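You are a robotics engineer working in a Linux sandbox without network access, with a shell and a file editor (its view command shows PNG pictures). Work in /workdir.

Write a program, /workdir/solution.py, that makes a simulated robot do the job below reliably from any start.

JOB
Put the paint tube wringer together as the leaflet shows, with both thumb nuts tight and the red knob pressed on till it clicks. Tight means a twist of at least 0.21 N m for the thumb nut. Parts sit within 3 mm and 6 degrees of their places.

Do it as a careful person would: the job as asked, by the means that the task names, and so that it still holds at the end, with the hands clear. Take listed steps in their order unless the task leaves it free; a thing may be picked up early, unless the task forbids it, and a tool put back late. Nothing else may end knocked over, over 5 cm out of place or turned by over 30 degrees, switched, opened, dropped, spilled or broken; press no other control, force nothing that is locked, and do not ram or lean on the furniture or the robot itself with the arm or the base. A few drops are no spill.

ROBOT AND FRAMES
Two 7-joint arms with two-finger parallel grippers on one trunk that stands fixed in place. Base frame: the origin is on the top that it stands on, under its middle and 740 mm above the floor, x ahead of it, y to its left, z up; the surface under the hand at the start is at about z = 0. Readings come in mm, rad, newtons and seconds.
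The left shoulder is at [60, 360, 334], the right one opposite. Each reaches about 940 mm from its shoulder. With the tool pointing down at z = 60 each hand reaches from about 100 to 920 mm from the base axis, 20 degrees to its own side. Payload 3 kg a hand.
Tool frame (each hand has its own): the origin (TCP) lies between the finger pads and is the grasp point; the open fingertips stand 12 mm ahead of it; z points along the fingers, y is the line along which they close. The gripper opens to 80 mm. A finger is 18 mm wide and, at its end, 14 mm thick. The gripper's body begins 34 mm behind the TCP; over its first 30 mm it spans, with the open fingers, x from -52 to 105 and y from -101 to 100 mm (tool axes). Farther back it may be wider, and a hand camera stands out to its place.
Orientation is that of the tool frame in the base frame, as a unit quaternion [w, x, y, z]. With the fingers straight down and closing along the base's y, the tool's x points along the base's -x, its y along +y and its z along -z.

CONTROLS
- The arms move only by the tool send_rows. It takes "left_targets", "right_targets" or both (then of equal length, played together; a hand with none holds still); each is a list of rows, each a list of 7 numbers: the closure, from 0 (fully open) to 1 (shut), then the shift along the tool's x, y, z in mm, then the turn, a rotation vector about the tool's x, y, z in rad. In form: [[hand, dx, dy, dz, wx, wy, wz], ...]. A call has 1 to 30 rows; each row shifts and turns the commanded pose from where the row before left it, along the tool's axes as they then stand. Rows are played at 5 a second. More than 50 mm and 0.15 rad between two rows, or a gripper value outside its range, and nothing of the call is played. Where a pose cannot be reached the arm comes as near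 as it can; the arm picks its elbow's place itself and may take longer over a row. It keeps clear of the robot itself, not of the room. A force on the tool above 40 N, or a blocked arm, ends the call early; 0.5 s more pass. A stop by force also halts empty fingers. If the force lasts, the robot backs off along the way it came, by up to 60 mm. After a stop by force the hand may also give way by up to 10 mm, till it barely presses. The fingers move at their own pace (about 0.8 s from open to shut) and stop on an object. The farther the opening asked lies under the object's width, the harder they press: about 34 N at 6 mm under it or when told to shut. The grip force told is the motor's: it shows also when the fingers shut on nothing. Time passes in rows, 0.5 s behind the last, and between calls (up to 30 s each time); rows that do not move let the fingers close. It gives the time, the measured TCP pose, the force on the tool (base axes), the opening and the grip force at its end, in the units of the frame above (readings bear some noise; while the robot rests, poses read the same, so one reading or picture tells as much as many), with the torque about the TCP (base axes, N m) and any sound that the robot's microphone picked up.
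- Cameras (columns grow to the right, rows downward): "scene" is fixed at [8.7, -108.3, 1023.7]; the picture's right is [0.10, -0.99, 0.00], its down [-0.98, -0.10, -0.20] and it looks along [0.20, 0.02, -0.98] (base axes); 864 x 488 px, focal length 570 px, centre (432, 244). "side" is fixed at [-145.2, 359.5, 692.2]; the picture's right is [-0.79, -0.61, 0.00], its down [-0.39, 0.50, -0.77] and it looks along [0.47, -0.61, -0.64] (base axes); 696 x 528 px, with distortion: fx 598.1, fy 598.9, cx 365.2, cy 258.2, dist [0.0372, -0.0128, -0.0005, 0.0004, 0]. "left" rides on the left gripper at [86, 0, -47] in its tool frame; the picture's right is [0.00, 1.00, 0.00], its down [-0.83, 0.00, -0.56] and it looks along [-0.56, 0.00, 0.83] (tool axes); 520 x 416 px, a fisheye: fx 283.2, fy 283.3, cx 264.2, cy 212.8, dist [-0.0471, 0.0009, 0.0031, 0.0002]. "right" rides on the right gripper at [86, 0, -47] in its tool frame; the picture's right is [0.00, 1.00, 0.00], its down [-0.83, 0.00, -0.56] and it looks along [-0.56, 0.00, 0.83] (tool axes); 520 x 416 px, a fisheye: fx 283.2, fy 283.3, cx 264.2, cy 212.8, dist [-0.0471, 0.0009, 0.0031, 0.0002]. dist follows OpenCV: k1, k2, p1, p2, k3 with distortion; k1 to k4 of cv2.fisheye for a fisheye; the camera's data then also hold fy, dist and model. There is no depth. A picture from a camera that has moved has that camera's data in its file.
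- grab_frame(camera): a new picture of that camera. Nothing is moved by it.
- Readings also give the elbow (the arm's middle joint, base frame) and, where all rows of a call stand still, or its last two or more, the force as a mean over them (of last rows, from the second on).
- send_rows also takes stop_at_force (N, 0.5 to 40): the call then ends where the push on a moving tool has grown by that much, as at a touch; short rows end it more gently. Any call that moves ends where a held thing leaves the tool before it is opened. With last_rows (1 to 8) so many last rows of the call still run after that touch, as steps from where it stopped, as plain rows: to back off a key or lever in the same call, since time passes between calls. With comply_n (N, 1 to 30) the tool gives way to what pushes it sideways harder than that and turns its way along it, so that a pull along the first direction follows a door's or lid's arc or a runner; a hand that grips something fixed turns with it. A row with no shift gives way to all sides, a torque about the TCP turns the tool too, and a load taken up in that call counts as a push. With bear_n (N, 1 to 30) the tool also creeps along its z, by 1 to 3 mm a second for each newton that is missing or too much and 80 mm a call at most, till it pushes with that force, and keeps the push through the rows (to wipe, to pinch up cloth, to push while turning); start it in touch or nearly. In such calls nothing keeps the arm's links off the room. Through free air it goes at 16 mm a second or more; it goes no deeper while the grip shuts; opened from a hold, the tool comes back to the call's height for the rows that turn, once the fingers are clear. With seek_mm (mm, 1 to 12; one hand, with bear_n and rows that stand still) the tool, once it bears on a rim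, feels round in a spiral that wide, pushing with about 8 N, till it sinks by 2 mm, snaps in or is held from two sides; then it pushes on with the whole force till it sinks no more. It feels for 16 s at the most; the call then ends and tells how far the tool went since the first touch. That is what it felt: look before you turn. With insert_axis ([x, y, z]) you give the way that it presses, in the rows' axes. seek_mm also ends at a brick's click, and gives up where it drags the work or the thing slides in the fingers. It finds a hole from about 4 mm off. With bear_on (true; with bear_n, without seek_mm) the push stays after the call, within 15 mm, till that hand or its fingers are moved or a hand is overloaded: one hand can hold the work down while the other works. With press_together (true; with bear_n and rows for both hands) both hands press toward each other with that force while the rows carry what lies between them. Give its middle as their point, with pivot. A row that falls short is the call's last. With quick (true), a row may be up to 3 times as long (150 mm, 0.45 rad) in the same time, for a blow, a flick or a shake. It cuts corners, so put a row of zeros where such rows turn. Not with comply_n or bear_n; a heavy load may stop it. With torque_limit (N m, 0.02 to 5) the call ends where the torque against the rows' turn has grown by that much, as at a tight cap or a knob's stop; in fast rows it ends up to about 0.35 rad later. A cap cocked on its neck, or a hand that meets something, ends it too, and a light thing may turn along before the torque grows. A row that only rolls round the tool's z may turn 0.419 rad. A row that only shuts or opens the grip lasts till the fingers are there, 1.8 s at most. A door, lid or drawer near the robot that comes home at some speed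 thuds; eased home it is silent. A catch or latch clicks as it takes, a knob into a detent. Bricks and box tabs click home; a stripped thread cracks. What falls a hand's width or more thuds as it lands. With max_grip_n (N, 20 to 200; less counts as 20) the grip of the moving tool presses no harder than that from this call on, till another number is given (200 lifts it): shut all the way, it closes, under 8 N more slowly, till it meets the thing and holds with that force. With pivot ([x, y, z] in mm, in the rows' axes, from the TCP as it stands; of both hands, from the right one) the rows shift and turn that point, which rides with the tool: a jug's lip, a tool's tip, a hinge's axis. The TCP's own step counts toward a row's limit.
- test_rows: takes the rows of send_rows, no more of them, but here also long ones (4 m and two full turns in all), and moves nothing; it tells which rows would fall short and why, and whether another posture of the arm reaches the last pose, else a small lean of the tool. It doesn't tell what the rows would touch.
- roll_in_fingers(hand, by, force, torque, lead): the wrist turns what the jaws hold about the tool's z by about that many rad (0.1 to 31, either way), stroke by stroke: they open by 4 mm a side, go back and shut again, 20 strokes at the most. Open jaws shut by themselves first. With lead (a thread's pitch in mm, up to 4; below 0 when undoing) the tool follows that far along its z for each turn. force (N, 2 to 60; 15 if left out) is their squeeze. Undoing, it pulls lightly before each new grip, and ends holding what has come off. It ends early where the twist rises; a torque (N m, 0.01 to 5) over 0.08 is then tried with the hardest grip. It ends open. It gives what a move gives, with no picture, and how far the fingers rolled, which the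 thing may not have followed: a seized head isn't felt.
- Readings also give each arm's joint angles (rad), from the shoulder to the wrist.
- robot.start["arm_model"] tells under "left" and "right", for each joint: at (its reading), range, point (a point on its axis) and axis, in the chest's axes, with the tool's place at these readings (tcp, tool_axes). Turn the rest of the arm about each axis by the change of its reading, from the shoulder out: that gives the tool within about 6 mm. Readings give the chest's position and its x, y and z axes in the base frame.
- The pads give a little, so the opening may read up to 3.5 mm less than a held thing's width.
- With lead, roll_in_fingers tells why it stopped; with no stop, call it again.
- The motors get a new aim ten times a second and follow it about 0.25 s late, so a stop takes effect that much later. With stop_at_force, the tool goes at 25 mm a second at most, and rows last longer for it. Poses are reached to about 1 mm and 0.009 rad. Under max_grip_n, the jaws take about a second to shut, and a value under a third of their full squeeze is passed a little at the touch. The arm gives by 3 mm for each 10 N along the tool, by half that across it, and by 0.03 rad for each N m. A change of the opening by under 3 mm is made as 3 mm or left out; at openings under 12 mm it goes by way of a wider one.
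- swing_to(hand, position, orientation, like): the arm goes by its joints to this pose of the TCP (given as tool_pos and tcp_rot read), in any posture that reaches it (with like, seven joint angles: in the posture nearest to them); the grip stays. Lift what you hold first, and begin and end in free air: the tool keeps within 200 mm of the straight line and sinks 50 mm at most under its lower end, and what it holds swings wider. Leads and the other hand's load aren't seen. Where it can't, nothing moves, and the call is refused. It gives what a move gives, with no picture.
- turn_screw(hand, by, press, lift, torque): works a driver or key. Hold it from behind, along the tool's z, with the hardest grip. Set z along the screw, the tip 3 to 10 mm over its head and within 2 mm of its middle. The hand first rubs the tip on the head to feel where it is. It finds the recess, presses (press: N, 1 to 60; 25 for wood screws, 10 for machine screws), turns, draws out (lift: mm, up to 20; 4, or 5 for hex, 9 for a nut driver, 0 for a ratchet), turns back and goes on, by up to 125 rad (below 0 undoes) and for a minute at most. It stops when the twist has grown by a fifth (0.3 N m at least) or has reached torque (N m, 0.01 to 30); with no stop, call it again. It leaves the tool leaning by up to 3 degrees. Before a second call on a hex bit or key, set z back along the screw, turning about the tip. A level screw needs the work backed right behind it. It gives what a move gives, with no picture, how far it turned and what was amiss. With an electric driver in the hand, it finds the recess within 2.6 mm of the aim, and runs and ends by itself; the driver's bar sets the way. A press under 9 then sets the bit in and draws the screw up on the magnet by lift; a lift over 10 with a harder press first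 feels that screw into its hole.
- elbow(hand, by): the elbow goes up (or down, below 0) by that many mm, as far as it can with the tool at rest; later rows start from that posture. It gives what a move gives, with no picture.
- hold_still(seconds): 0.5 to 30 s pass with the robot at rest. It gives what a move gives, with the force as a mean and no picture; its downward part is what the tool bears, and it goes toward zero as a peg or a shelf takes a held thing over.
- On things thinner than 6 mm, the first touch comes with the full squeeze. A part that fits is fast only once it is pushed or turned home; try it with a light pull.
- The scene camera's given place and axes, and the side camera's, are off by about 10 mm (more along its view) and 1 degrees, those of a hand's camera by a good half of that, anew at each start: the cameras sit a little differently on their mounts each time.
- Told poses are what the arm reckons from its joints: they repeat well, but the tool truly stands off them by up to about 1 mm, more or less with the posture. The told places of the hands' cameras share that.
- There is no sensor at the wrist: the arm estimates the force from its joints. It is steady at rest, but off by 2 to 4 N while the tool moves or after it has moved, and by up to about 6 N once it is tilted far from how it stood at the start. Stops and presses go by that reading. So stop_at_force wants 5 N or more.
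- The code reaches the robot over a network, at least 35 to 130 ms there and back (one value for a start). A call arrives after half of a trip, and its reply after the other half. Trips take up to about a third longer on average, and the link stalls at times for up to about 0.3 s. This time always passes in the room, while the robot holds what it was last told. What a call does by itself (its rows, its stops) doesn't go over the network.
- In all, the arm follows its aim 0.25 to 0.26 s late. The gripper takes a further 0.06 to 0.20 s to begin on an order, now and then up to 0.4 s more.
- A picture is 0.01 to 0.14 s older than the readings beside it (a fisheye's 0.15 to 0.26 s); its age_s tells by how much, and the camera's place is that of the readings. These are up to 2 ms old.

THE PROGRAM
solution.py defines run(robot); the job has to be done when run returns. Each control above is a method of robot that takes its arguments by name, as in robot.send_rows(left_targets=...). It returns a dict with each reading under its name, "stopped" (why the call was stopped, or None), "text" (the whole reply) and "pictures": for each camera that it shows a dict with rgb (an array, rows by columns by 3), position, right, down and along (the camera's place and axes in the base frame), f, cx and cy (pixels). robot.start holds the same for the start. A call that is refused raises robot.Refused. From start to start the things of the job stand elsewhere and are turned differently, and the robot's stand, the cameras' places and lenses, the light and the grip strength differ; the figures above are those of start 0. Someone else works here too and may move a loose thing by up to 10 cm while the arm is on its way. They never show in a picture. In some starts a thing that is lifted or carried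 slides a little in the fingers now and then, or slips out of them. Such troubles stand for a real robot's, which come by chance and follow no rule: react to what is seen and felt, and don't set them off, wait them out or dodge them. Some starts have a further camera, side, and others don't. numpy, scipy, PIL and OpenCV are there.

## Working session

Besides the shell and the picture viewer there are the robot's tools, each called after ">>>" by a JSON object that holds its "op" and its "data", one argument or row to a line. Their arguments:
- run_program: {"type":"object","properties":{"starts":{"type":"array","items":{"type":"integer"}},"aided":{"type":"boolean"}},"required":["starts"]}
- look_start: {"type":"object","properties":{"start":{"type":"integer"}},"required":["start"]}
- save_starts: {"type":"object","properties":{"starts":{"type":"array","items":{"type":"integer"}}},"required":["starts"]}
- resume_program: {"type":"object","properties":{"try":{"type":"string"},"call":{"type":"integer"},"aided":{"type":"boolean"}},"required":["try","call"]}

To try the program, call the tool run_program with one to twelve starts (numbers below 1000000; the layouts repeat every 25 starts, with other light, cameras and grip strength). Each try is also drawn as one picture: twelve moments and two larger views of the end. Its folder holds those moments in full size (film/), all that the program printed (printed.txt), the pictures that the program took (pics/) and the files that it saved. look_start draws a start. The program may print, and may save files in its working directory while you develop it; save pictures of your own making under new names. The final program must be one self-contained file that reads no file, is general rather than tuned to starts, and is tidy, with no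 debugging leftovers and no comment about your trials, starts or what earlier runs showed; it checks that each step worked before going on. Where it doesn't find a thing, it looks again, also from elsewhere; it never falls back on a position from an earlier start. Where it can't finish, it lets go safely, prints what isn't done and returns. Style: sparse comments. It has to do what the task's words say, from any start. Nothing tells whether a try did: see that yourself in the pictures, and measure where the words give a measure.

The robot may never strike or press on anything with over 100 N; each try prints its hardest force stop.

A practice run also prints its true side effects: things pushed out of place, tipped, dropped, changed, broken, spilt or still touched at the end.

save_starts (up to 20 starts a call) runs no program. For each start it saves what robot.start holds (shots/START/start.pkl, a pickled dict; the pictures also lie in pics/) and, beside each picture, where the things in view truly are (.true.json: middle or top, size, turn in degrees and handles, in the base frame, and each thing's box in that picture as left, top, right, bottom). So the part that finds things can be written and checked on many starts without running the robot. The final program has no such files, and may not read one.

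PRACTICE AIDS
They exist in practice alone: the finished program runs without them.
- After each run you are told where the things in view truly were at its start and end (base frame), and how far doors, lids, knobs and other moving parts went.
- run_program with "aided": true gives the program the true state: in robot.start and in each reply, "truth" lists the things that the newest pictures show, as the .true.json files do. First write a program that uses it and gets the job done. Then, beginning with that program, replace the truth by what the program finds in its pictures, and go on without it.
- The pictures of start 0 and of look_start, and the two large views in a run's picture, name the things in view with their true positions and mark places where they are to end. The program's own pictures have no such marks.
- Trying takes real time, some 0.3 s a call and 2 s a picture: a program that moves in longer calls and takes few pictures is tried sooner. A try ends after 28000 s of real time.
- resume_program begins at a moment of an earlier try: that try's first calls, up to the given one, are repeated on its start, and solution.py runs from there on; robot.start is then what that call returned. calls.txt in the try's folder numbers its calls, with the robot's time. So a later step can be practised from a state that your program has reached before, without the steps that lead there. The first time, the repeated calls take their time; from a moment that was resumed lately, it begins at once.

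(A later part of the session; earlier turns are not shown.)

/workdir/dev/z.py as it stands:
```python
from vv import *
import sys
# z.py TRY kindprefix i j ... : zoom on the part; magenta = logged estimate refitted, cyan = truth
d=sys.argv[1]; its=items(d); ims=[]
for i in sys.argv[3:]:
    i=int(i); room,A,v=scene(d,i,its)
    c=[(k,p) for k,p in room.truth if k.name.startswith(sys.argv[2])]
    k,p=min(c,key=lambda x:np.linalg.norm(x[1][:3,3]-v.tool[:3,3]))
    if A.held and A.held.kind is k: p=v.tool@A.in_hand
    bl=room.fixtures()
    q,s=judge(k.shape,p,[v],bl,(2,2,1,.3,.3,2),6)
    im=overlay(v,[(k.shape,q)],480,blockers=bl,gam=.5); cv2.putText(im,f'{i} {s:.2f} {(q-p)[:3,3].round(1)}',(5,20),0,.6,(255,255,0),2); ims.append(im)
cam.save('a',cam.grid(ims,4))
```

>>> {"op": "run_program", "data": {
  "starts": [25,26,31,32,34,35,36,37,38,43,46,41],
  "aided": true
}}

```text
start 25: the program ran to its end; ended at 1269 s after 555 calls; force stops 0; side effects: none; picture: runs/041_start25/film.png
truly, at the start (base frame, mm): long axle roller middle [159.0, -7.0, 24.0], turned 14.0 degrees; short axle roller middle [103.0, -12.0, 24.0], turned 14.0 degrees; brass pressure block middle [270.0, -48.0, 9.0], turned -101.0 degrees; brass pressure block middle [119.0, -491.0, 9.0], turned -95.0 degrees; bridge plate middle [265.0, -318.0, 4.0], turned -62.0 degrees; tube guide middle [134.0, -217.0, 8.0], turned 179.0 degrees; thumb nut middle [376.0, -203.0, 8.0], turned 109.0 degrees; thumb nut middle [419.0, -491.0, 8.0], turned -48.0 degrees; red hand knob middle [397.0, -75.0, 29.0], turned 119.0 degrees; wringer leaflet middle [568.0, -96.0, 133.0], turned -89.0 degrees; wheel chock middle [391.0, -63.0, 12.0], turned -61.0 degrees
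truly, at the end (base frame, mm): long axle roller middle [310.0, -159.0, 44.0], turned 0.0 degrees; short axle roller middle [310.0, -150.0, 68.0], turned -180.0 degrees; brass pressure block middle [310.0, -105.0, 81.0], turned -90.0 degrees; brass pressure block middle [310.0, -195.0, 81.0], turned 90.0 degrees; bridge plate middle [310.0, -150.0, 95.0], turned -90.0 degrees; tube guide middle [267.0, -150.0, 58.0], turned -90.0 degrees; thumb nut middle [293.0, -195.0, 106.0], turned 42.0 degrees; thumb nut middle [327.0, -105.0, 106.0], turned -22.0 degrees; red hand knob middle [310.0, -216.0, 44.0], turned -180.0 degrees; pink mold half middle [306.0, 608.0, 13.0], turned -87.0 degrees; wooden wedge middle [255.0, 528.0, 8.0], turned -87.0 degrees; pressure plate middle [399.0, 555.0, 5.0], turned -92.0 degrees; wooden wedge middle [255.0, 484.0, 8.0], turned -94.0 degrees
The wringer is put together.

start 26: the program ran to its end; ended at 1195 s after 555 calls; force stops 0; side effects: none; picture: runs/041_start26/film.png
truly, at the start (base frame, mm): long axle roller middle [238.0, -165.0, 24.0], turned -22.0 degrees; short axle roller middle [189.0, -136.0, 24.0], turned -22.0 degrees; brass pressure block middle [93.0, -689.0, 9.0], turned -177.0 degrees; brass pressure block middle [215.0, -384.0, 9.0], turned -29.0 degrees; bridge plate middle [329.0, -513.0, 4.0], turned -106.0 degrees; tube guide middle [496.0, -603.0, 8.0], turned 21.0 degrees; thumb nut middle [94.0, -582.0, 8.0], turned 6.0 degrees; thumb nut middle [368.0, -733.0, 8.0], turned -132.0 degrees; red hand knob middle [375.0, -161.0, 29.0], turned 127.0 degrees; wringer leaflet middle [584.0, -271.0, 133.0], turned -91.0 degrees; wheel chock middle [367.0, -151.0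, 12.0], turned -53.0 degrees
truly, at the end (base frame, mm): long axle roller middle [310.0, -359.0, 44.0], turned -1.0 degrees; brass pressure block middle [310.0, -305.0, 81.0], turned 90.0 degrees; brass pressure block middle [310.0, -395.0, 81.0], turned -90.0 degrees; bridge plate middle [310.0, -350.0, 95.0], turned -90.0 degrees; tube guide middle [268.0, -350.0, 58.0], turned 90.0 degrees; thumb nut middle [293.0, -395.0, 106.0], turned 24.0 degrees; thumb nut middle [327.0, -305.0, 106.0], turned 87.0 degrees; red hand knob middle [310.0, -416.0, 44.0], turned 179.0 degrees; mold board middle [310.0, 580.0, 45.0], turned -90.0 degrees; pink mold half middle [306.0, 408.0, 13.0], turned -87.0 degrees
the thumb nut is not between the fingers; looking again
the right hand met something on its way; trying again
The wringer is put together.

start 31: the program ran to its end; ended at 1331 s after 590 calls; force stops 0; side effects: none; picture: runs/041_start31/film.png
truly, at the start (base frame, mm): long axle roller middle [206.0, -208.0, 24.0], turned 22.0 degrees; short axle roller middle [151.0, -221.0, 24.0], turned 22.0 degrees; brass pressure block middle [278.0, -471.0, 9.0], turned -88.0 degrees; brass pressure block middle [363.0, -263.0, 9.0], turned 167.0 degrees; bridge plate middle [206.0, -557.0, 4.0], turned -80.0 degrees; tube guide middle [339.0, -646.0, 8.0], turned 135.0 degrees; thumb nut middle [202.0, -715.0, 8.0], turned -100.0 degrees; thumb nut middle [191.0, -408.0, 8.0], turned 143.0 degrees; red hand knob middle [356.0, -133.0, 29.0], turned 125.0 degrees; wringer leaflet middle [537.0, -313.0, 133.0], turned -90.0 degrees; wheel chock middle [349.0, -123.0, 12.0], turned -55.0 degrees
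truly, at the end (base frame, mm): long axle roller middle [310.0, -359.0, 44.0], turned 0.0 degrees; short axle roller middle [310.0, -350.0, 67.0], turned 0.0 degrees; brass pressure block middle [310.0, -305.0, 81.0], turned -90.0 degrees; brass pressure block middle [310.0, -395.0, 81.0], turned 90.0 degrees; bridge plate middle [310.0, -350.0, 95.0], turned -90.0 degrees; tube guide middle [267.0, -350.0, 58.0], turned -90.0 degrees; thumb nut middle [327.0, -305.0, 106.0], turned 162.0 degrees; thumb nut middle [293.0, -395.0, 106.0], turned 66.0 degrees; red hand knob middle [310.0, -416.0, 44.0], turned 180.0 degrees; mold board middle [310.0, 580.0, 45.0], turned -90.0 degrees; pink mold half middle [306.0, 408.0, 13.0], turned -87.0 degrees
the right arm found no way; trying again
The wringer is put together.

start 32: the program ran to its end; ended at 1452 s after 688 calls; force stops 0; side effects: none; picture: runs/041_start32/film.png
truly, at the start (base frame, mm): long axle roller middle [180.0, 63.0, 24.0], turned 29.0 degrees; short axle roller middle [127.0, 44.0, 24.0], turned 29.0 degrees; brass pressure block middle [354.0, -60.0, 9.0], turned 73.0 degrees; brass pressure block middle [221.0, -207.0, 9.0], turned 10.0 degrees; bridge plate middle [342.0, -291.0, 4.0], turned -105.0 degrees; tube guide middle [215.0, -265.0, 8.0], turned 9.0 degrees; thumb nut middle [42.0, -243.0, 8.0], turned -106.0 degrees; thumb nut middle [291.0, -545.0, 8.0], turned -30.0 degrees; red hand knob middle [281.0, -29.0, 29.0], turned 99.0 degrees; wringer leaflet middle [541.0, -69.0, 133.0], turned -98.0 degrees; wheel chock middle [279.0, -17.0, 12.0], turned -81.0 degrees
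truly, at the end (base frame, mm): long axle roller middle [310.0, -159.0, 44.0], turned 0.0 degrees; short axle roller middle [310.0, -150.0, 67.0], turned 180.0 degrees; brass pressure block middle [310.0, -195.0, 81.0], turned 90.0 degrees; brass pressure block middle [310.0, -105.0, 81.0], turned -90.0 degrees; bridge plate middle [310.0, -149.0, 95.0], turned -90.0 degrees; tube guide middle [267.0, -150.0, 58.0], turned 90.0 degrees; thumb nut middle [293.0, -195.0, 106.0], turned -21.0 degrees; thumb nut middle [327.0, -105.0, 106.0], turned 86.0 degrees; red hand knob middle [311.0, -216.0, 44.0], turned -180.0 degrees
the red knob may not lie as it was put down; looking again
The wringer is put together.

start 34: the program ran to its end; ended at 1270 s after 557 calls; force stops 0; side effects: none; picture: runs/041_start34/film.png
truly, at the start (base frame, mm): long axle roller middle [196.0, -128.0, 24.0], turned 22.0 degrees; short axle roller middle [141.0, -141.0, 24.0], turned 22.0 degrees; brass pressure block middle [174.0, -261.0, 9.0], turned -116.0 degrees; brass pressure block middle [387.0, -635.0, 9.0], turned 130.0 degrees; bridge plate middle [335.0, -523.0, 4.0], turned -115.0 degrees; tube guide middle [301.0, -713.0, 8.0], turned 63.0 degrees; thumb nut middle [254.0, -520.0, 8.0], turned -11.0 degrees; thumb nut middle [213.0, -395.0, 8.0], turned 62.0 degrees; red hand knob middle [406.0, -157.0, 29.0], turned 76.0 degrees; wringer leaflet middle [574.0, -347.0, 133.0], turned -87.0 degrees; wheel chock middle [409.0, -145.0, 12.0], turned -104.0 degrees
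truly, at the end (base frame, mm): long axle roller middle [310.0, -359.0, 44.0], turned 0.0 degrees; short axle roller middle [310.0, -350.0, 67.0], turned -180.0 degrees; brass pressure block middle [310.0, -395.0, 81.0], turned -90.0 degrees; brass pressure block middle [310.0, -305.0, 81.0], turned -90.0 degrees; bridge plate middle [310.0, -349.0, 95.0], turned 90.0 degrees; tube guide middle [268.0, -350.0, 58.0], turned -90.0 degrees; thumb nut middle [293.0, -395.0, 106.0], turned -28.0 degrees; thumb nut middle [327.0, -305.0, 106.0], turned 146.0 degrees; red hand knob middle [310.0, -416.0, 44.0], turned 180.0 degrees; pink mold half middle [306.0, 408.0, 13.0], turned -87.0 degrees
the bridge plate is not between the fingers; looking again
The wringer is put together.

start 35: the program ran to its end; ended at 1184 s after 506 calls; force stops 0; side effects: none; picture: runs/041_start35/film.png
truly, at the start (base frame, mm): long axle roller middle [184.0, -133.0, 24.0], turned -35.0 degrees; short axle roller middle [144.0, -93.0, 24.0], turned -35.0 degrees; brass pressure block middle [418.0, -176.0, 9.0], turned -140.0 degrees; brass pressure block middle [328.0, -341.0, 9.0], turned -156.0 degrees; bridge plate middle [281.0, -483.0, 4.0], turned -73.0 degrees; tube guide middle [321.0, -618.0, 8.0], turned 12.0 degrees; thumb nut middle [233.0, -338.0, 8.0], turned 89.0 degrees; thumb nut middle [192.0, -397.0, 8.0], turned -138.0 degrees; red hand knob middle [376.0, -26.0, 29.0], turned 109.0 degrees; wheel chock middle [371.0, -14.0, 12.0], turned -71.0 degrees; wringer leaflet middle [597.0, -260.0, 133.0], turned -96.0 degrees
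truly, at the end (base frame, mm): long axle roller middle [310.0, -259.0, 44.0], turned 0.0 degrees; short axle roller middle [310.0, -249.0, 68.0], turned 180.0 degrees; brass pressure block middle [310.0, -205.0, 81.0], turned -90.0 degrees; brass pressure block middle [310.0, -295.0, 81.0], turned -90.0 degrees; bridge plate middle [311.0, -249.0, 95.0], turned 90.0 degrees; tube guide middle [267.0, -249.0, 58.0], turned -90.0 degrees; thumb nut middle [293.0, -295.0, 106.0], turned 150.0 degrees; thumb nut middle [327.0, -205.0, 106.0], turned 69.0 degrees; red hand knob middle [311.0, -316.0, 44.0], turned -180.0 degrees; pink mold half middle [306.0, 508.0, 13.0], turned -87.0 degrees; mold board middle [310.0, 680.0, 45.0], turned -90.0 degrees; blue mold half middle [216.0, 508.0, 10.0], turned -87.0 degrees; pressure plate middle [399.0, 455.0, 5.0], turned -92.0 degrees; wooden wedge middle [255.0, 428.0, 8.0], turned -87.0 degrees
The wringer is put together.

start 36: the program ran to its end; ended at 1131 s after 526 calls; force stops 1, the hardest at 40 N; side effects: none; picture: runs/041_start36/film.png
truly, at the start (base frame, mm): long axle roller middle [223.0, -188.0, 24.0], turned 10.0 degrees; short axle roller middle [166.0, -188.0, 24.0], turned 10.0 degrees; brass pressure block middle [378.0, -438.0, 9.0], turned -65.0 degrees; brass pressure block middle [211.0, -495.0, 9.0], turned -59.0 degrees; bridge plate middle [305.0, -631.0, 4.0], turned -116.0 degrees; tube guide middle [183.0, -394.0, 8.0], turned 99.0 degrees; thumb nut middle [147.0, -616.0, 8.0], turned -133.0 degrees; thumb nut middle [147.0, -779.0, 8.0], turned 88.0 degrees; red hand knob middle [382.0, -251.0, 29.0], turned 75.0 degrees; wringer leaflet middle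 [577.0, -311.0, 133.0], turned -77.0 degrees
truly, at the end (base frame, mm): long axle roller middle [310.0, -409.0, 44.0], turned 1.0 degrees; short axle roller middle [310.0, -400.0, 67.0], turned 0.0 degrees; brass pressure block middle [310.0, -355.0, 81.0], turned -90.0 degrees; brass pressure block middle [310.0, -444.0, 81.0], turned 90.0 degrees; bridge plate middle [310.0, -400.0, 95.0], turned 90.0 degrees; tube guide middle [267.0, -400.0, 58.0], turned -90.0 degrees; thumb nut middle [293.0, -445.0, 106.0], turned 170.0 degrees; thumb nut middle [327.0, -355.0, 106.0], turned -59.0 degrees; red hand knob middle [311.0, -466.0, 44.0], turned -180.0 degrees; mold board middle [310.0, 530.0, 45.0], turned -90.0 degrees
the right hand cannot reach its pose; trying again
The wringer is put together.

start 37: the program ran to its end; ended at 1630 s after 763 calls; force stops 0; side effects: none; picture: runs/041_start37/film.png
truly, at the start (base frame, mm): long axle roller middle [270.0, -219.0, 24.0], turned -3.0 degrees; short axle roller middle [215.0, -207.0, 24.0], turned -3.0 degrees; brass pressure block middle [156.0, -614.0, 9.0], turned -60.0 degrees; brass pressure block middle [173.0, -291.0, 9.0], turned 152.0 degrees; bridge plate middle [333.0, -563.0, 4.0], turned -87.0 degrees; tube guide middle [405.0, -409.0, 8.0], turned -131.0 degrees; thumb nut middle [215.0, -648.0, 8.0], turned -25.0 degrees; thumb nut middle [251.0, -806.0, 8.0], turned 164.0 degrees; red hand knob middle [263.0, -111.0, 29.0], turned 82.0 degrees; wringer leaflet middle [577.0, -292.0, 133.0], turned -90.0 degrees; wheel chock middle [265.0, -98.0, 12.0], turned -98.0 degrees; roller cradle middle [244.0, -209.0, 14.0], turned -93.0 degrees
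truly, at the end (base frame, mm): long axle roller middle [310.0, -359.0, 44.0], turned 0.0 degrees; short axle roller middle [310.0, -350.0, 68.0], turned 0.0 degrees; brass pressure block middle [310.0, -305.0, 81.0], turned 90.0 degrees; bridge plate middle [310.0, -350.0, 95.0], turned -90.0 degrees; tube guide middle [267.0, -350.0, 58.0], turned -90.0 degrees; thumb nut middle [293.0, -395.0, 106.0], turned -31.0 degrees; thumb nut middle [327.0, -305.0, 106.0], turned 141.0 degrees; red hand knob middle [310.0, -416.0, 44.0], turned 180.0 degrees
the right arm was stopped: stopped (right hand): the held thing left the tool; the command
the brass block slipped out of the fingers; looking again
something lies under the brass block; looking again
the brass block may not lie as it was put down; looking again
the brass block may not lie as it was put down; looking again
the bridge plate slipped out of the fingers; looking again
the thumb nut slipped out of the fingers; looking again
the red knob is not where it was; looking again
The wringer is put together.

start 38: the program ran to its end; ended at 1880 s after 949 calls; force stops 0; side effects: none; picture: runs/041_start38/film.png
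truly, at the start (base frame, mm): long axle roller middle [149.0, -119.0, 24.0], turned -12.0 degrees; short axle roller middle [96.0, -99.0, 24.0], turned -12.0 degrees; brass pressure block middle [226.0, -270.0, 9.0], turned -90.0 degrees; brass pressure block middle [186.0, -213.0, 9.0], turned 155.0 degrees; bridge plate middle [250.0, -427.0, 4.0], turned -91.0 degrees; tube guide middle [238.0, -588.0, 8.0], turned 63.0 degrees; thumb nut middle [307.0, -144.0, 8.0], turned 60.0 degrees; thumb nut middle [171.0, -268.0, 8.0], turned -46.0 degrees; red hand knob middle [370.0, -17.0, 29.0], turned 101.0 degrees; wringer leaflet middle [541.0, -160.0, 133.0], turned -84.0 degrees; wheel chock middle [367.0, -4.0, 12.0], turned -79.0 degrees
truly, at the end (base frame, mm): long axle roller middle [310.0, -259.0, 44.0], turned 1.0 degrees; short axle roller middle [310.0, -250.0, 68.0], turned 0.0 degrees; brass pressure block middle [310.0, -294.0, 81.0], turned 90.0 degrees; brass pressure block middle [310.0, -205.0, 81.0], turned 90.0 degrees; bridge plate middle [310.0, -250.0, 95.0], turned -90.0 degrees; tube guide middle [267.0, -249.0, 58.0], turned 90.0 degrees; thumb nut middle [327.0, -205.0, 106.0], turned -125.0 degrees; thumb nut middle [293.0, -295.0, 106.0], turned 161.0 degrees; red hand knob middle [311.0, -316.0, 44.0], turned 1.0 degrees; pink mold half middle [306.0, 508.0, 13.0], turned -87.0 degrees; blue mold half middle [216.0, 508.0, 10.0], turned -87.0 degrees; pressure plate middle [399.0, 455.0, 5.0], turned -92.0 degrees; wooden wedge middle [255.0, 428.0, 8.0], turned -87.0 degrees
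the right arm was stopped: stopped (right hand): the held thing left the tool; the command
the brass block slipped out of the fingers; looking again
the brass block slipped out of the fingers; looking again
the brass block slipped out of the fingers; looking again
the brass block may not lie as it was put down; looking again
the brass block may not lie as it was put down; looking again
the right arm was stopped: stopped (right hand): the held thing left the tool; the command
The wringer is put together.

start 43: the program ran to its end; ended at 1109 s after 499 calls; force stops 0; side effects: none; picture: runs/041_start43/film.png
truly, at the start (base frame, mm): long axle roller middle [216.0, -140.0, 24.0], turned -17.0 degrees; short axle roller middle [165.0, -115.0, 24.0], turned -17.0 degrees; brass pressure block middle [170.0, -562.0, 9.0], turned 50.0 degrees; brass pressure block middle [107.0, -251.0, 9.0], turned 176.0 degrees; bridge plate middle [359.0, -397.0, 4.0], turned -60.0 degrees; tube guide middle [396.0, -235.0, 8.0], turned 36.0 degrees; thumb nut middle [319.0, -600.0, 8.0], turned -151.0 degrees; thumb nut middle [332.0, -549.0, 8.0], turned -174.0 degrees; red hand knob middle [378.0, -55.0, 29.0], turned 127.0 degrees; wringer leaflet middle [585.0, -253.0, 133.0], turned -83.0 degrees; wheel chock middle [370.0, -45.0, 12.0], turned -53.0 degrees
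truly, at the end (base frame, mm): long axle roller middle [310.0, -259.0, 44.0], turned 0.0 degrees; short axle roller middle [310.0, -250.0, 68.0], turned 0.0 degrees; brass pressure block middle [310.0, -205.0, 81.0], turned 90.0 degrees; brass pressure block middle [310.0, -295.0, 81.0], turned 90.0 degrees; bridge plate middle [310.0, -250.0, 95.0], turned 90.0 degrees; tube guide middle [267.0, -250.0, 58.0], turned 90.0 degrees; thumb nut middle [293.0, -295.0, 106.0], turned -37.0 degrees; thumb nut middle [327.0, -205.0, 106.0], turned -119.0 degrees; red hand knob middle [310.0, -316.0, 44.0], turned 0.0 degrees; pink mold half middle [306.0, 508.0, 13.0], turned -87.0 degrees; mold board middle [310.0, 680.0, 45.0], turned -90.0 degrees; blue mold half middle [216.0, 508.0, 10.0], turned -87.0 degrees; pressure plate middle [399.0, 455.0, 5.0], turned -92.0 degrees; wooden wedge middle [255.0, 428.0, 8.0], turned -87.0 degrees
The wringer is put together.

start 46: the program ran to its end; ended at 1481 s after 676 calls; force stops 2, the hardest at 40 N; side effects: none; picture: runs/041_start46/film.png
truly, at the start (base frame, mm): long axle roller middle [213.0, -277.0, 24.0], turned -21.0 degrees; short axle roller middle [164.0, -248.0, 24.0], turned -21.0 degrees; brass pressure block middle [141.0, -155.0, 9.0], turned 84.0 degrees; brass pressure block middle [355.0, -338.0, 9.0], turned 43.0 degrees; bridge plate middle [241.0, -649.0, 4.0], turned -110.0 degrees; tube guide middle [341.0, -578.0, 8.0], turned 168.0 degrees; thumb nut middle [39.0, -603.0, 8.0], turned 166.0 degrees; thumb nut middle [331.0, -384.0, 8.0], turned -4.0 degrees; red hand knob middle [306.0, -228.0, 29.0], turned 86.0 degrees; wringer leaflet middle [495.0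, -486.0, 133.0], turned -89.0 degrees; wheel chock middle [307.0, -215.0, 12.0], turned -94.0 degrees
truly, at the end (base frame, mm): long axle roller middle [260.0, -409.0, 44.0], turned -180.0 degrees; short axle roller middle [260.0, -400.0, 67.0], turned 0.0 degrees; brass pressure block middle [260.0, -355.0, 81.0], turned 90.0 degrees; brass pressure block middle [260.0, -445.0, 81.0], turned 90.0 degrees; bridge plate middle [260.0, -399.0, 95.0], turned -90.0 degrees; tube guide middle [217.0, -400.0, 58.0], turned -90.0 degrees; thumb nut middle [277.0, -355.0, 106.0], turned -96.0 degrees; thumb nut middle [243.0, -445.0, 106.0], turned -129.0 degrees; red hand knob middle [261.0, -466.0, 44.0], turned -180.0 degrees; wringer leaflet middle [495.0, -486.0, 133.0], turned -89.0 degrees
the thumb nut is not between the fingers; looking again
the thumb nut is not where it was; looking again
the thumb nut is not where it was; looking again
the thumb nut is not where it was; looking again
the thumb nut is not where it was; looking again
The wringer is put together.

start 41: the program ran to its end; ended at 1490 s after 704 calls; force stops 0; side effects: none; picture: runs/041_start41/film.png
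truly, at the start (base frame, mm): long axle roller middle [266.0, -135.0, 24.0], turned -11.0 degrees; short axle roller middle [213.0, -115.0, 24.0], turned -11.0 degrees; brass pressure block middle [289.0, -443.0, 9.0], turned -7.0 degrees; brass pressure block middle [292.0, -253.0, 9.0], turned -139.0 degrees; bridge plate middle [290.0, -591.0, 4.0], turned -78.0 degrees; tube guide middle [406.0, -278.0, 8.0], turned -114.0 degrees; thumb nut middle [380.0, -483.0, 8.0], turned 132.0 degrees; thumb nut middle [169.0, -439.0, 8.0], turned 116.0 degrees; red hand knob middle [363.0, -141.0, 29.0], turned 120.0 degrees; wringer leaflet middle [584.0, -254.0, 133.0], turned -96.0 degrees; wheel chock middle [356.0, -129.0, 12.0], turned -60.0 degrees
truly, at the end (base frame, mm): long axle roller middle [310.0, -359.0, 44.0], turned 0.0 degrees; short axle roller middle [310.0, -350.0, 68.0], turned 180.0 degrees; brass pressure block middle [310.0, -305.0, 81.0], turned -90.0 degrees; brass pressure block middle [310.0, -395.0, 81.0], turned -90.0 degrees; bridge plate middle [311.0, -349.0, 95.0], turned -90.0 degrees; tube guide middle [267.0, -349.0, 58.0], turned 90.0 degrees; thumb nut middle [327.0, -305.0, 106.0], turned 40.0 degrees; thumb nut middle [293.0, -395.0, 106.0], turned 54.0 degrees; red hand knob middle [311.0, -416.0, 44.0], turned -180.0 degrees; mold board middle [310.0, 580.0, 45.0], turned -90.0 degrees; pink mold half middle [306.0, 408.0, 13.0], turned -87.0 degrees
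something lies under the thumb nut; looking again
the right arm was stopped: stopped (right hand): the held thing left the tool; the command
the thumb nut may not lie as it was put down; looking again
the thumb nut may not lie as it was put down; looking again
The wringer is put together.
```

```bash
cd /workdir; f(){ echo "=== $1"; grep -n -B$3 -A$4 "$2" runs/041_start$1/out.txt | cut -c1-210; }; f 26 "met something" 3 4; f 31 "found no way" 3 3; f 36 "cannot reach" 4 4; grep -B1 "passed its limit" runs/041_start36/log.txt | sed 's/right_joint angles.*right_elbow//' | cut -c1-700;  f 41 "lies under" 4 3
```

```text
=== 26
89-  above: 0.91 [-2.29 -1.23  0.06 -0.    0.    0.01]
90-#65   down: 0.81 [ 0.13 -0.38 -0.17 -0.    0.   -0.  ]
91-#66   in hand: 0.86/0.85 [ 0.8 -0.7 -0.6] [0.  0.5 0.2]  frame: 0.00 [0. 0. 0.]
92:the right hand met something on its way; trying again
93-#67   in hand: 0.92/0.92 [-0.1 -1.1 -0.3] [0.3 0.4 0.5]R #68   in hand: 0.91/0.81 [-0.  -1.4 -0.1] [0.3 0.6 0.5]  frame: 0.00 [0. 0. 0.]
94-#69   frame: 0.84 [ 0.9 -0.3  1. ]
95-  in: True [-0.1  0.5 -0.1] [1.7 0.5 1. ]
96-#70   seated: 0.00 0 [0. 0. 0.] 0.0
=== 31
95-[step 7 call 479 cpu 89] #59 tube guide right direct 10.0 at 1178.1
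96-  above: 0.93 [-1.01  0.02  0.2  -0.    0.   -0.01]
97-#60   down: 0.89 [ 0.3  -0.07  1.48 -0.    0.01  0.  ]
98:  [no way] True   [no way] True   [no way] True   [no way] True   [no way] True   [no way] True   [no way] True the right arm found no way; trying again
99-#61   in hand: 0.89/0.89 [-0.  -0.1  0.1] [-0.2  0.2  0.1]R #62   in hand: 0.92/0.93 [ 0.2 -0.3  0. ] [0.  0.6 0.2]  frame: 0.00 [0. 0. 0.]
100-#63   frame: 0.00 [0. 0. 0.]
101-  in: True [0.9 0.2 2. ] [-1.3  0.9  1.7]
=== 36
82-  above: 0.89 [-1.16  0.78  0.14  0.    0.    0.  ]
83-#51   down: 0.86 [ 0.4  -0.33  0.09  0.    0.   -0.  ]
84-#52   in hand: 0.92/0.93 [-0.4 -0.1 -0.1] [-0.1 -0.4  0.4]  frame: 0.00 [-0.  0.  0.]
85-#53   frame: 0.97 [0.7 0.1 0.6]
86:the right hand cannot reach its pose; trying again
87-#54   in hand: 0.94/0.95 [-0.5 -0.2  0.3] [-0.4 -0.   0.4]#55   in hand: 0.93/0.93 [-0.6 -0.3  0.2] [-0.4  0.   0.4]  frame: 0.00 [-0.  0.  0.]
88-#56   frame: 0.97 [0.6 0.1 0.6]
89-  in: False [-0.4 -0.1 -0.5] [-0.1  2.4  4.3]
90-#57   seated: 0.00 0 [0. 0. 0.] 0.0
72 send_rows 77123e-05, -0.07815195312430724, -0.0025547903322764224], [1.0, 5.741035839286042, 0.3036801745030857, 7.330415118117912, -7.813656044981522e-05, -0.07815195312430707, -0.0025547903322763314], [1.0, 0.0, 0.0, 0.0, 0.0, 0.0, 0.0]], 'stop_at_force': 6} 
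    clock: 156.7 | right_tool_pos: [415.4, -516.3, 24.7] | right_tcp_rot: [0.262, 0.472, 0.828, -0.153] | right_wrist_force: [-0.6, -0.2, 2.7] | right_moment: [0.35, 0.18, 0.3] | right_gripper_width: 55.2 | right_finger_force: 37.0 | : [272.9, -304.1, 575.0] | right joints allow a turn about the tool's z of: [5.585, -1.222] | head pan, tilt: [-0.651, 1.087] | stops so far: 1, the hardest at 40 N | stopped in row 5 (right hand): the force on the tool passed its limit at 40 N (the readings are from after the stop); the commanded pose is now the measured one
=== 41
71-[step 6 call 324 cpu 74] #43 thumb nut right shift 15.1 at 709.4
72-  above: 0.88 [-0.2  -1.5  -0.04 -0.   -0.   -0.  ]
73-#44   down: 0.70 [0.05 0.47 0.81 0.   0.   0.  ]
74-#45   in hand: 0.93/0.93 [-0.7 -0.8 -0.2] [-0.7 -0.5  0.2]  put down [-0.4 -0.3 13. ] [ 300. -542.    0.]
75:something lies under the thumb nut; looking again
76-[recover call 352] #46 #47 #48 thumb nut [(0.84, 306.0, -526.0), (0.59, 304.0, -524.0), (0.53, 341.0, -157.0)]
77-#49 #50 #51   examined [0.34, 0.74, 0.46]
78-  examined [0.42, 0.39, 0.34, 0.42, 0.43, 0.36, 0.37, 0.43, 0.74, 0.75, 0.75, 0.76, 0.53, 0.75, 0.75, 0.7, 0.53, 0.48, 0.46, 0.53, 0.52, 0.46, 0.47, 0.52]
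```

```bash
cd /workdir; sed -n '/not between/,/step 6/p' runs/041_start46/out.txt | cut -c1-190 | head -50; grep -B1 "passed its limit" runs/041_start46/log.txt | sed 's/right_joint angles.*right_elbow//' | cut -c1-12,200-700
```

```text
the thumb nut is not between the fingers; looking again
[recover call 66] #12 #13 #14   gone: thumb nut 0.0
thumb nut [(0.91, 354.0, -436.0)]
hemmed thumb nut 15.7 []
#15 long roller right direct 10.7 at 155.5
  above: 0.81 [ 0.33 -0.07  0.01 -0.    0.    0.  ]
#16   down: 0.79 [-0.13  0.56  1.43  0.01 -0.    0.  ]
#17   in hand: 0.83/0.83 [ 0.3 -0.4 -0.2] [-0.   0.  -0.1]  frame: 0.66 [0.4 0.7 0.8]
#18   in hand: 0.85/0.85 [ 0.4 -0.3 -0.4] [-0.   0.  -0.2]  frame: 0.66 [0.5 0.2 0.8]
  in: False [0.3 0.8 0.4] [0.8 4.3 2.2]
#19   seated: 0.81 1 [0.6 0.7 0.8] 1.7
[step 1 call 114 cpu 75] #20 short roller right shift 13.6 at 215.1
  above: 0.79 [-0.83  0.16  0.   -0.   -0.    0.01]
#21   down: 0.76 [ 0.14  0.41  1.04  0.   -0.   -0.  ]
#22   in hand: 0.88/0.88 [-0.2  0.8  0.1] [-0.   0.3 -0.1]  put down [0.3 0.3 0.4] [225. -71.  12.]
#23   lies: 0.79 [ 0.26 -0.58 -0.1   0.   -0.   -0.  ]
#24 short roller right direct 5.8 at 260.3
  above: 0.76 [-0.1   0.26 -0.03 -0.    0.    0.  ]
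#25   down: 0.67 [-0.14  0.34  0.87  0.01 -0.   -0.  ]
R #26   in hand: 0.85/0.86 [ 0.3 -0.2 -0.3] [0.  0.7 0.3]  frame: 0.66 [0.  0.2 0.8]
#27   in hand: 0.87/0.87 [ 0.7 -0.1 -0.4] [0.  1.  0.2]  frame: 0.66 [0.  0.1 0.6]
  in: True [ 0.1  1.  -0.3] [0.6 0.  1.2]
#28   seated: 0.72 1 [0.2 0.7 1.8] 1.4
[step 2 call 184 cpu 84] #29 brass block right direct 9.9 at 315.0
  above: 0.81 [ 0.3   0.98  0.02 -0.   -0.    0.01]
#30   down: 0.92 [-0.33 -0.28  1.14 -0.   -0.01 -0.  ]
#31   in hand: 0.92/0.93 [0.3 0.7 0.4] [-0.2  0.3 -0.1]  frame: 0.68 [0.2 0.  0.7]
#32   in hand: 0.96/0.96 [0.5 0.7 0.4] [ 0.1  0.7 -0.2]  frame: 0.66 [0.1 0.  0.8]
  in: False [-0.3  0.4 -0. ] [ 1.2 -0.9  0.5]
#33   seated: 0.85 1 [-0.1  0.5  0.4] 1.6
[step 3 call 222 cpu 86] #34 brass block right shift 14.6 at 373.2
  above: 0.85 [ 0.37 -0.17  0.02  0.   -0.    0.02]
#35   down: 0.91 [-0.31  0.01  0.81  0.   -0.01 -0.01]
#36   in hand: 0.94/0.94 [-0.4 -0.5 -0.3] [ 0.4 -1.1  0. ]  put down [-0.4  0.2  0.4] [ 250. -121.    0.]
#37   lies: 0.93 [-0.04  0.2   0.03  0.   -0.   -0.01]
#38 brass block right direct 6.2 at 418.3
  above: 0.87 [ 0.35 -0.13  0.    0.    0.   -0.01]
#39   down: 0.96 [-0.06  0.41  0.43  0.   -0.    0.01]
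#40   in hand: 0.95/0.95 [-0.1 -0.4  0.3] [ 0.  -0.7 -0.4]  frame: 0.77 [0.2 0.3 0.4]
#41   in hand: 0.93/0.93 [-0.2 -0.1  0.2] [-0.5 -1.6 -0.3]  frame: 0.72 [0.5 0.4 0.4]
  in: False [ 0.3 -0.5 -0.1] [ 4.2 -1.  -1.8]
#42   seated: 0.89 1 [0.  0.6 0.5] 2.0
[step 4 call 297 cpu 93] #43 bridge plate right direct 5.9 at 463.6
  above: 0.99 [-0.29 -1.17  0.14 -0.   -0.    0.  ]
#44   down: 0.96 [ 0.23 -0.12  0.68  0.    0.   -0.  ]
#45   in hand: 0.96/0.96 [-0.1  0.1  0.2] [-0.2  0.   0.1]  frame: 0.68 [0.2 0.7 0.8]
#46   in hand: 0.95/0.95 [-0.2  0.3  0.1] [-0.4 -0.1  0. ]  frame: 0.68 [0.2 0.5 1. ]
  in: False [-0.8 -0.8  3.5] [ 0.5 -1.1 -1. ]
  in: False [-0.7 -0.8  3.5] [ 0.7 -1.2 -1.2]
  seek: [-0.2  0.3 -0.9] stopped in row 10 (right hand): it sank and bears again, or is held from two sides; the commanded pose is now the measured one
555 roll_in_
    clock: 1dth: 27.5 | right_finger_force: 16.4 | : [192.1, -277.0, 621.2] | stops so far: 1, the hardest at 40 N | stopped: the force on the tool passed its limit at 40 N (the readings are from after the stop); the commanded pose is now the measured one | fingers rolled: 2.374 | strokes: 2
--
557 roll_in_
    clock: 1h: 27.2 | right_finger_force: 17.9 | : [185.1, -291.0, 627.9] | stops so far: 2, the hardest at 40 N | stopped: the force on the tool passed its limit at 40 N (the readings are from after the stop); the commanded pose is now the measured one | fingers rolled: 4.084 | strokes: 4
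```

```bash
cd /workdir; sed -n '/step 5/,/step 7/p' runs/041_start46/out.txt | cut -c1-190 | head -70; grep -A1 -E "^55[3-9] " runs/041_start46/log.txt | sed 's/right_joint angles.*right_elbow//; s/right_tcp_rot[^|]*|//' | sed -E 's/^([0-9]+ send_rows).*(.{60})$/\1 \2/' | cut -c1-420
```

```text
[step 5 call 340 cpu 95] #48 thumb nut right direct 8.8 at 527.7
  above: 0.77 [-0.56  0.61  0.01 -0.    0.    0.  ]
#49   down: 0.49 [-1.26 -0.22  0.58 -0.    0.   -0.  ]
#50   in hand: 0.66/0.77  in hand: 0.77/0.70 [-0.5 -0.  -1.1] [-0.6  0.7 -0. ]  frame: 0.74 [-0.1  0.2  0.4]
#51   in hand: 0.76/0.76  in hand: 0.76/0.81 [-0.8 -0.3 -0.9] [-0.6  0.9 -0. ]  frame: 0.76 [-0.1  0.3  0.1]
  touch: [-0.2 -0.2  7.3] [-0.3 -1.6  1.1]
  roll: {'by': 31, 'lead': 1.0, 'torque': 0.25} 118.9 12.13 None
  roll: {'by': 31, 'lead': 1.0, 'torque': 0.25} 114.4 15.533 None
  roll: {'by': 31, 'lead': 1.0, 'torque': 0.25} 114.7 10.367 the twist at the wrist rose to the torque asked for
  roll: {'by': 1.2, 'force': 60, 'torque': 0.42} 113.9 1.204 None
  roll: {'by': 1.2, 'force': 60, 'torque': 0.33} 114.0 0.035 the twist at the wrist rose to the torque asked for
[step 6 call 381 cpu 98] R #52 thumb nut right shift 15.7 at 791.1
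  above: 0.51 [-0.44 -0.87  0.06 -0.   -0.   -0.  ]
the thumb nut is not where it was; looking again
[recover call 395] #53 #54 #55 thumb nut [(0.91, 354.0, -436.0)]
#56 thumb nut right shift 15.6 at 830.4
  above: 0.55 [-0.31 -0.27  0.03 -0.    0.   -0.  ]
the thumb nut is not where it was; looking again
[recover call 422] #57 #58 #59 thumb nut [(0.91, 354.0, -436.0)]
#60 thumb nut right shift 15.3 at 869.1
  above: 0.51 [-0.12 -0.58  0.03  0.    0.    0.  ]
the thumb nut is not where it was; looking again
[recover call 449] #61 #62 #63 thumb nut [(0.9, 354.0, -436.0)]
#64 thumb nut right shift 16.3 at 907.4
  above: 0.54 [-0.07  0.12  0.02 -0.    0.    0.  ]
the thumb nut is not where it was; looking again
[recover call 475] #65 #66 #67 thumb nut [(0.91, 354.0, -436.0)]
#68 thumb nut right shift 15.3 at 945.8
  above: 0.55 [-0.31 -0.64  0.03  0.   -0.   -0.  ]
#69   down: 0.18 [0.18 0.29 0.86 0.   0.   0.  ]
#70   in hand: 0.81/0.81 [-0.5  0.5 -0.2] [-0.1 -0.1 -0. ]  put down [-0.2 -0.4 -0. ] [ 225. -596.    0.]
#71   lies: 0.84 [-0.27  0.53 -0.01 -0.    0.   -0.  ]
#72 thumb nut right direct 8.4 at 980.6
  above: 0.87 [0.25 0.45 0.   0.   0.   0.  ]
#73   down: 0.62 [-0.62  0.05  0.58  0.    0.01  0.  ]
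#74   in hand: 0.75/0.77  in hand: 0.75/0.77 [-0.5  0.1 -0.2] [-0.2  0.1  0. ]  frame: 0.59 [0.  0.1 0.3]
#75   in hand: 0.73/0.74  in hand: 0.73/0.74 [-0.6  0.3  0.1] [-0.3  0.2 -0. ]  frame: 0.60 [ 0.3 -0.2  0.4]
  touch: [-0.8  0.8  6.2] [ 0.2 -0.2  0.8]
  roll: {'by': 31, 'lead': 1.0, 'torque': 0.25} 120.5 2.374 the force on the tool passed its limit at 40 N (the readings are from after the stop); the commanded pose is now the measured one
  roll: {'by': 31, 'lead': 1.0, 'torque': 0.25} 115.0 4.084 the force on the tool passed its limit at 40 N (the readings are from after the stop); the commanded pose is now the measured one
  roll: {'by': 31, 'lead': 1.0, 'torque': 0.25} 113.5 6.981 None
  roll: {'by': 31, 'lead': 1.0, 'torque': 0.25} 115.8 12.043 None
  roll: {'by': 31, 'lead': 1.0, 'torque': 0.25} 114.7 8.203 None
  roll: {'by': 31, 'lead': 1.0, 'torque': 0.25} 115.1 2.827 the twist at the wrist rose to the torque asked for
  roll: {'by': 1.2, 'force': 60, 'torque': 0.42} 117.6 1.204 None
  roll: {'by': 1.2, 'force': 60, 'torque': 0.33} 117.4 0.017 the twist at the wrist rose to the torque asked for
[step 7 call 570 cpu 119] #76 tube guide right direct 16.0 at 1347.9
553 send_rows 0017792095052704912], [1.0, 0.0, 0.0, 0.0, 0.0, 0.0, 0.0]]} 
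    clock: 1010.7 | right_tool_pos: [244.3, -445.7, 128.7] |  right_wrist_force: [0.0, -0.5, 0.9] | right_moment: [0.19, -0.13, -0.22] | right_gripper_width: 27.5 | right_finger_force: 28.7 | : [138.1, -345.1, 650.9] | right joints allow a turn about the tool's z of: [3.316, -2.967]
554 send_rows , [1.0, 0.0, 0.0, 0.0, 0.0, 0.0, 0.0]], 'stop_at_force': 6} 
    clock: 1012.3 | right_tool_pos: [243.3, -444.9, 119.5] |  right_wrist_force: [0.2, -0.2, 0.8] | right_moment: [0.22, -0.22, -0.08] | right_gripper_width: 27.5 | right_finger_force: 29.4 | : [151.0, -340.2, 646.9] | right joints allow a turn about the tool's z of: [1.047, -2.967] | stopped in row 5 (right hand): the force on the tool changed by as much as was asked; the commanded pose now lies on the row's line, a
555 roll_in_fingers {'hand': 'right', 'by': 31, 'lead': 1.0, 'torque': 0.25} 
    clock: 1026.3 | right_tool_pos: [243.5, -444.9, 120.5] |  right_wrist_force: [-13.0, 12.7, -0.9] | right_moment: [0.44, 0.0, -0.05] | right_gripper_width: 27.5 | right_finger_force: 16.4 | : [192.1, -277.0, 621.2] | stops so far: 1, the hardest at 40 N | stopped: the force on the tool passed its limit at 40 N (the readings are from after the stop); the commanded pose is now the measured one | fingers rolled: 2.37
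556 send_rows .65625, 0.0, 0.0, 0.0, 0.0, 0.0, 0.0]], 'stop_at_force': 8} 
    clock: 1028.0 | right_tool_pos: [242.7, -444.8, 116.0] |  right_wrist_force: [-0.3, 0.3, 0.0] | right_moment: [0.12, -0.3, 0.16] | right_gripper_width: 27.5 | right_finger_force: 0.8 | : [184.0, -294.0, 629.0] | right joints allow a turn about the tool's z of: [0.0, -2.793] | stops so far: 1, the hardest at 40 N
557 roll_in_fingers {'hand': 'right', 'by': 31, 'lead': 1.0, 'torque': 0.25} 
    clock: 1059.3 | right_tool_pos: [243.0, -445.2, 115.0] |  right_wrist_force: [-15.5, 7.0, -0.7] | right_moment: [0.24, 0.03, -0.07] | right_gripper_width: 27.2 | right_finger_force: 17.9 | : [185.1, -291.0, 627.9] | stops so far: 2, the hardest at 40 N | stopped: the force on the tool passed its limit at 40 N (the readings are from after the stop); the commanded pose is now the measured one | fingers rolled: 4.08
558 send_rows  [0.66, 0.0, 0.0, 0.0, 0.0, 0.0, 0.0]], 'stop_at_force': 8} 
    clock: 1060.1 | right_tool_pos: [241.8, -444.9, 115.6] |  right_wrist_force: [8.5, -5.6, 0.8] | right_moment: [0.3, -0.05, 0.0] | right_gripper_width: 28.6 | right_finger_force: 4.3 | : [185.0, -289.8, 628.0] | right joints allow a turn about the tool's z of: [0.0, -2.269] | stops so far: 2, the hardest at 40 N | stopped in row 1 (right hand): the force on the tool changed by as much as was asked; the commanded p
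559 roll_in_fingers {'hand': 'right', 'by': 31, 'lead': 1.0, 'torque': 0.25} 
    clock: 1120.2 | right_tool_pos: [242.7, -445.5, 113.5] |  right_wrist_force: [-0.3, 0.4, -0.7] | right_mean force: [-0.64, 0.56, -0.37] | right_moment: [0.05, -0.19, 0.02] | right_gripper_width: 42.2 | right_finger_force: 0.0 | : [150.0, -346.1, 648.1] | stops so far: 2, the hardest at 40 N | fingers rolled: 6.981 | strokes: 7
```

```bash
cd /workdir; sed -n '/step 2/,/step 4/p' runs/041_start38/out.txt | grep -v examined | cut -c1-170 | head -70; cd dev; python3 z.py 041_start46 thumb 52 56 68 69
```

```text
[step 2 call 124 cpu 63] #20 brass block right shift 16.8 at 234.5
  above: 0.88 [ 0.8   1.17  0.03  0.   -0.    0.01]
#21   down: 0.81 [-0.14 -0.    1.48  0.01 -0.   -0.01]
#22   in hand: 0.96/0.95 [-0.7 -1.4 -0.6] [ 0.3 -0.9 -0.4]  put down [-0.1 -0.6  1.4] [ 350. -419.    0.]
#23   lies: 0.80 [0.45 0.71 0.05 0.   0.   0.01]
#24 brass block right direct 4.9 at 284.6
  above: 0.85 [ 0.8  -0.03  0.04 -0.   -0.   -0.01]
#25   down: 0.94 [-0.16  0.24  1.29  0.   -0.01  0.  ]
< thud @182> the right arm was stopped: stopped (right hand): the held thing left the tool; the commanded pose is now the measured one; trying again
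the brass block slipped out of the fingers; looking again
[recover call 182] #26 #27 #28 brass block [(0.89, 341.0, -365.0), (0.8, 340.0, -365.0), (0.71, 341.0, -365.0)]
#32 brass block right direct 4.9 at 386.1
  above: 0.96 [ 0.79 -0.51  0.   -0.   -0.   -0.  ]
#33   down: 0.94 [ 0.15  0.01  0.93 -0.   -0.   -0.  ]
the brass block slipped out of the fingers; looking again
[recover call 234] #34 #35 #36 brass block [(0.87, 342.0, -365.0), (0.89, 394.0, -18.0), (0.79, 394.0, -21.0)]
#40 brass block right direct 4.9 at 482.5
  above: 0.90 [ 0.56 -0.07  0.   -0.   -0.   -0.01]
#41   down: 0.94 [ 0.09 -0.49  1.25 -0.    0.   -0.  ]
#42   in hand: 0.92/0.96 [0.1 0.4 0.2] [0.6 0.3 0.6]  frame: 0.78 [-0.3 -0.5  0.4]
#43   in hand: 0.95/0.97 [0.3 0.4 0.2] [1.  0.9 1. ]  frame: 0.73 [-0.2 -0.5  0.7]
  in: False [-0.1 -0.4  0.4] [ 1.  -0.5  0.2]
#44   seated: 0.88 1 [ 0.2 -0.9  0.3] 2.5
[step 3 call 304 cpu 137] #45 brass block right shift 18.9 at 539.9
  above: 0.93 [-1.64  1.15  0.02  0.    0.    0.  ]
#46   down: 0.92 [ 0.19  0.15  0.76 -0.    0.01  0.  ]
the brass block slipped out of the fingers; looking again
[recover call 325] #47 #48 #49 brass block [(0.83, 206.0, -268.0), (0.78, 206.0, -268.0), (0.69, 206.0, -270.0)]
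#53 brass block right shift 43.5 at 654.9
  above: 0.86 [-0.   -0.39 -0.25 -0.03  0.   -0.  ]
#54   down: 0.93 [-0.81  0.28 -0.31  0.02  0.   -0.  ]
#55   in hand: 0.92/0.93 [ 0.4 -0.8  0.5] [ 1.   2.2 -0.2]  put down [-0.2  0.7  0.2] [ 350. -419.    9.]
#56   lies: 0.92 [ 0.    0.32  0.73 -0.01 -0.    0.  ]
the brass block may not lie as it was put down; looking again
[recover call 395] #57 #58 #59 brass block [(0.81, 355.0, -410.0), (0.73, 355.0, -410.0), (0.72, 355.0, -410.0)]
#63 brass block right shift 37.5 at 766.8
  above: 0.91 [ 0.01  0.48  0.3   0.03  0.   -0.  ]
#64   down: 0.93 [ 0.53  0.27  0.22  0.02  0.   -0.01]
#65   in hand: 0.92/0.91 [-0.4 -0.4 -0.5] [-0.2 -2.5 -0. ]  put down [ 0.  -0.7  0.1] [ 350. -419.    0.]
#66   lies: 0.81 [ 5.27  0.25  0.03 -0.    0.    0.01]
the brass block may not lie as it was put down; looking again
[recover call 452] #67 #68 #69 brass block [(0.82, 348.0, -423.0), (0.73, 348.0, -423.0), (0.72, 348.0, -422.0)]
#73 brass block right direct 5.1 at 870.5
  above: 0.91 [ 0.19  0.22  0.01 -0.   -0.   -0.  ]
#74   down: 0.98 [ 0.03 -0.16  1.17 -0.   -0.01  0.01]
#75   in hand: 0.95/0.96 [-0.4 -0.4 -0.1] [-0.3 -0.7 -0.3]  frame: 0.72 [-0.3  0.   0.5]
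#76   in hand: 0.91/0.93 [-0.6 -0.4  0.1] [-0.4 -0.9 -0.6]  frame: 0.69 [-0.2  0.1  0.5]
  in: False [-0.  -0.1 -0.3] [ 0.6 -0.5  0.9]
#77   seated: 0.86 1 [0. 0. 1.] 1.8
[step 4 call 505 cpu 241] #78 bridge plate right shift 14.8 at 919.6
```

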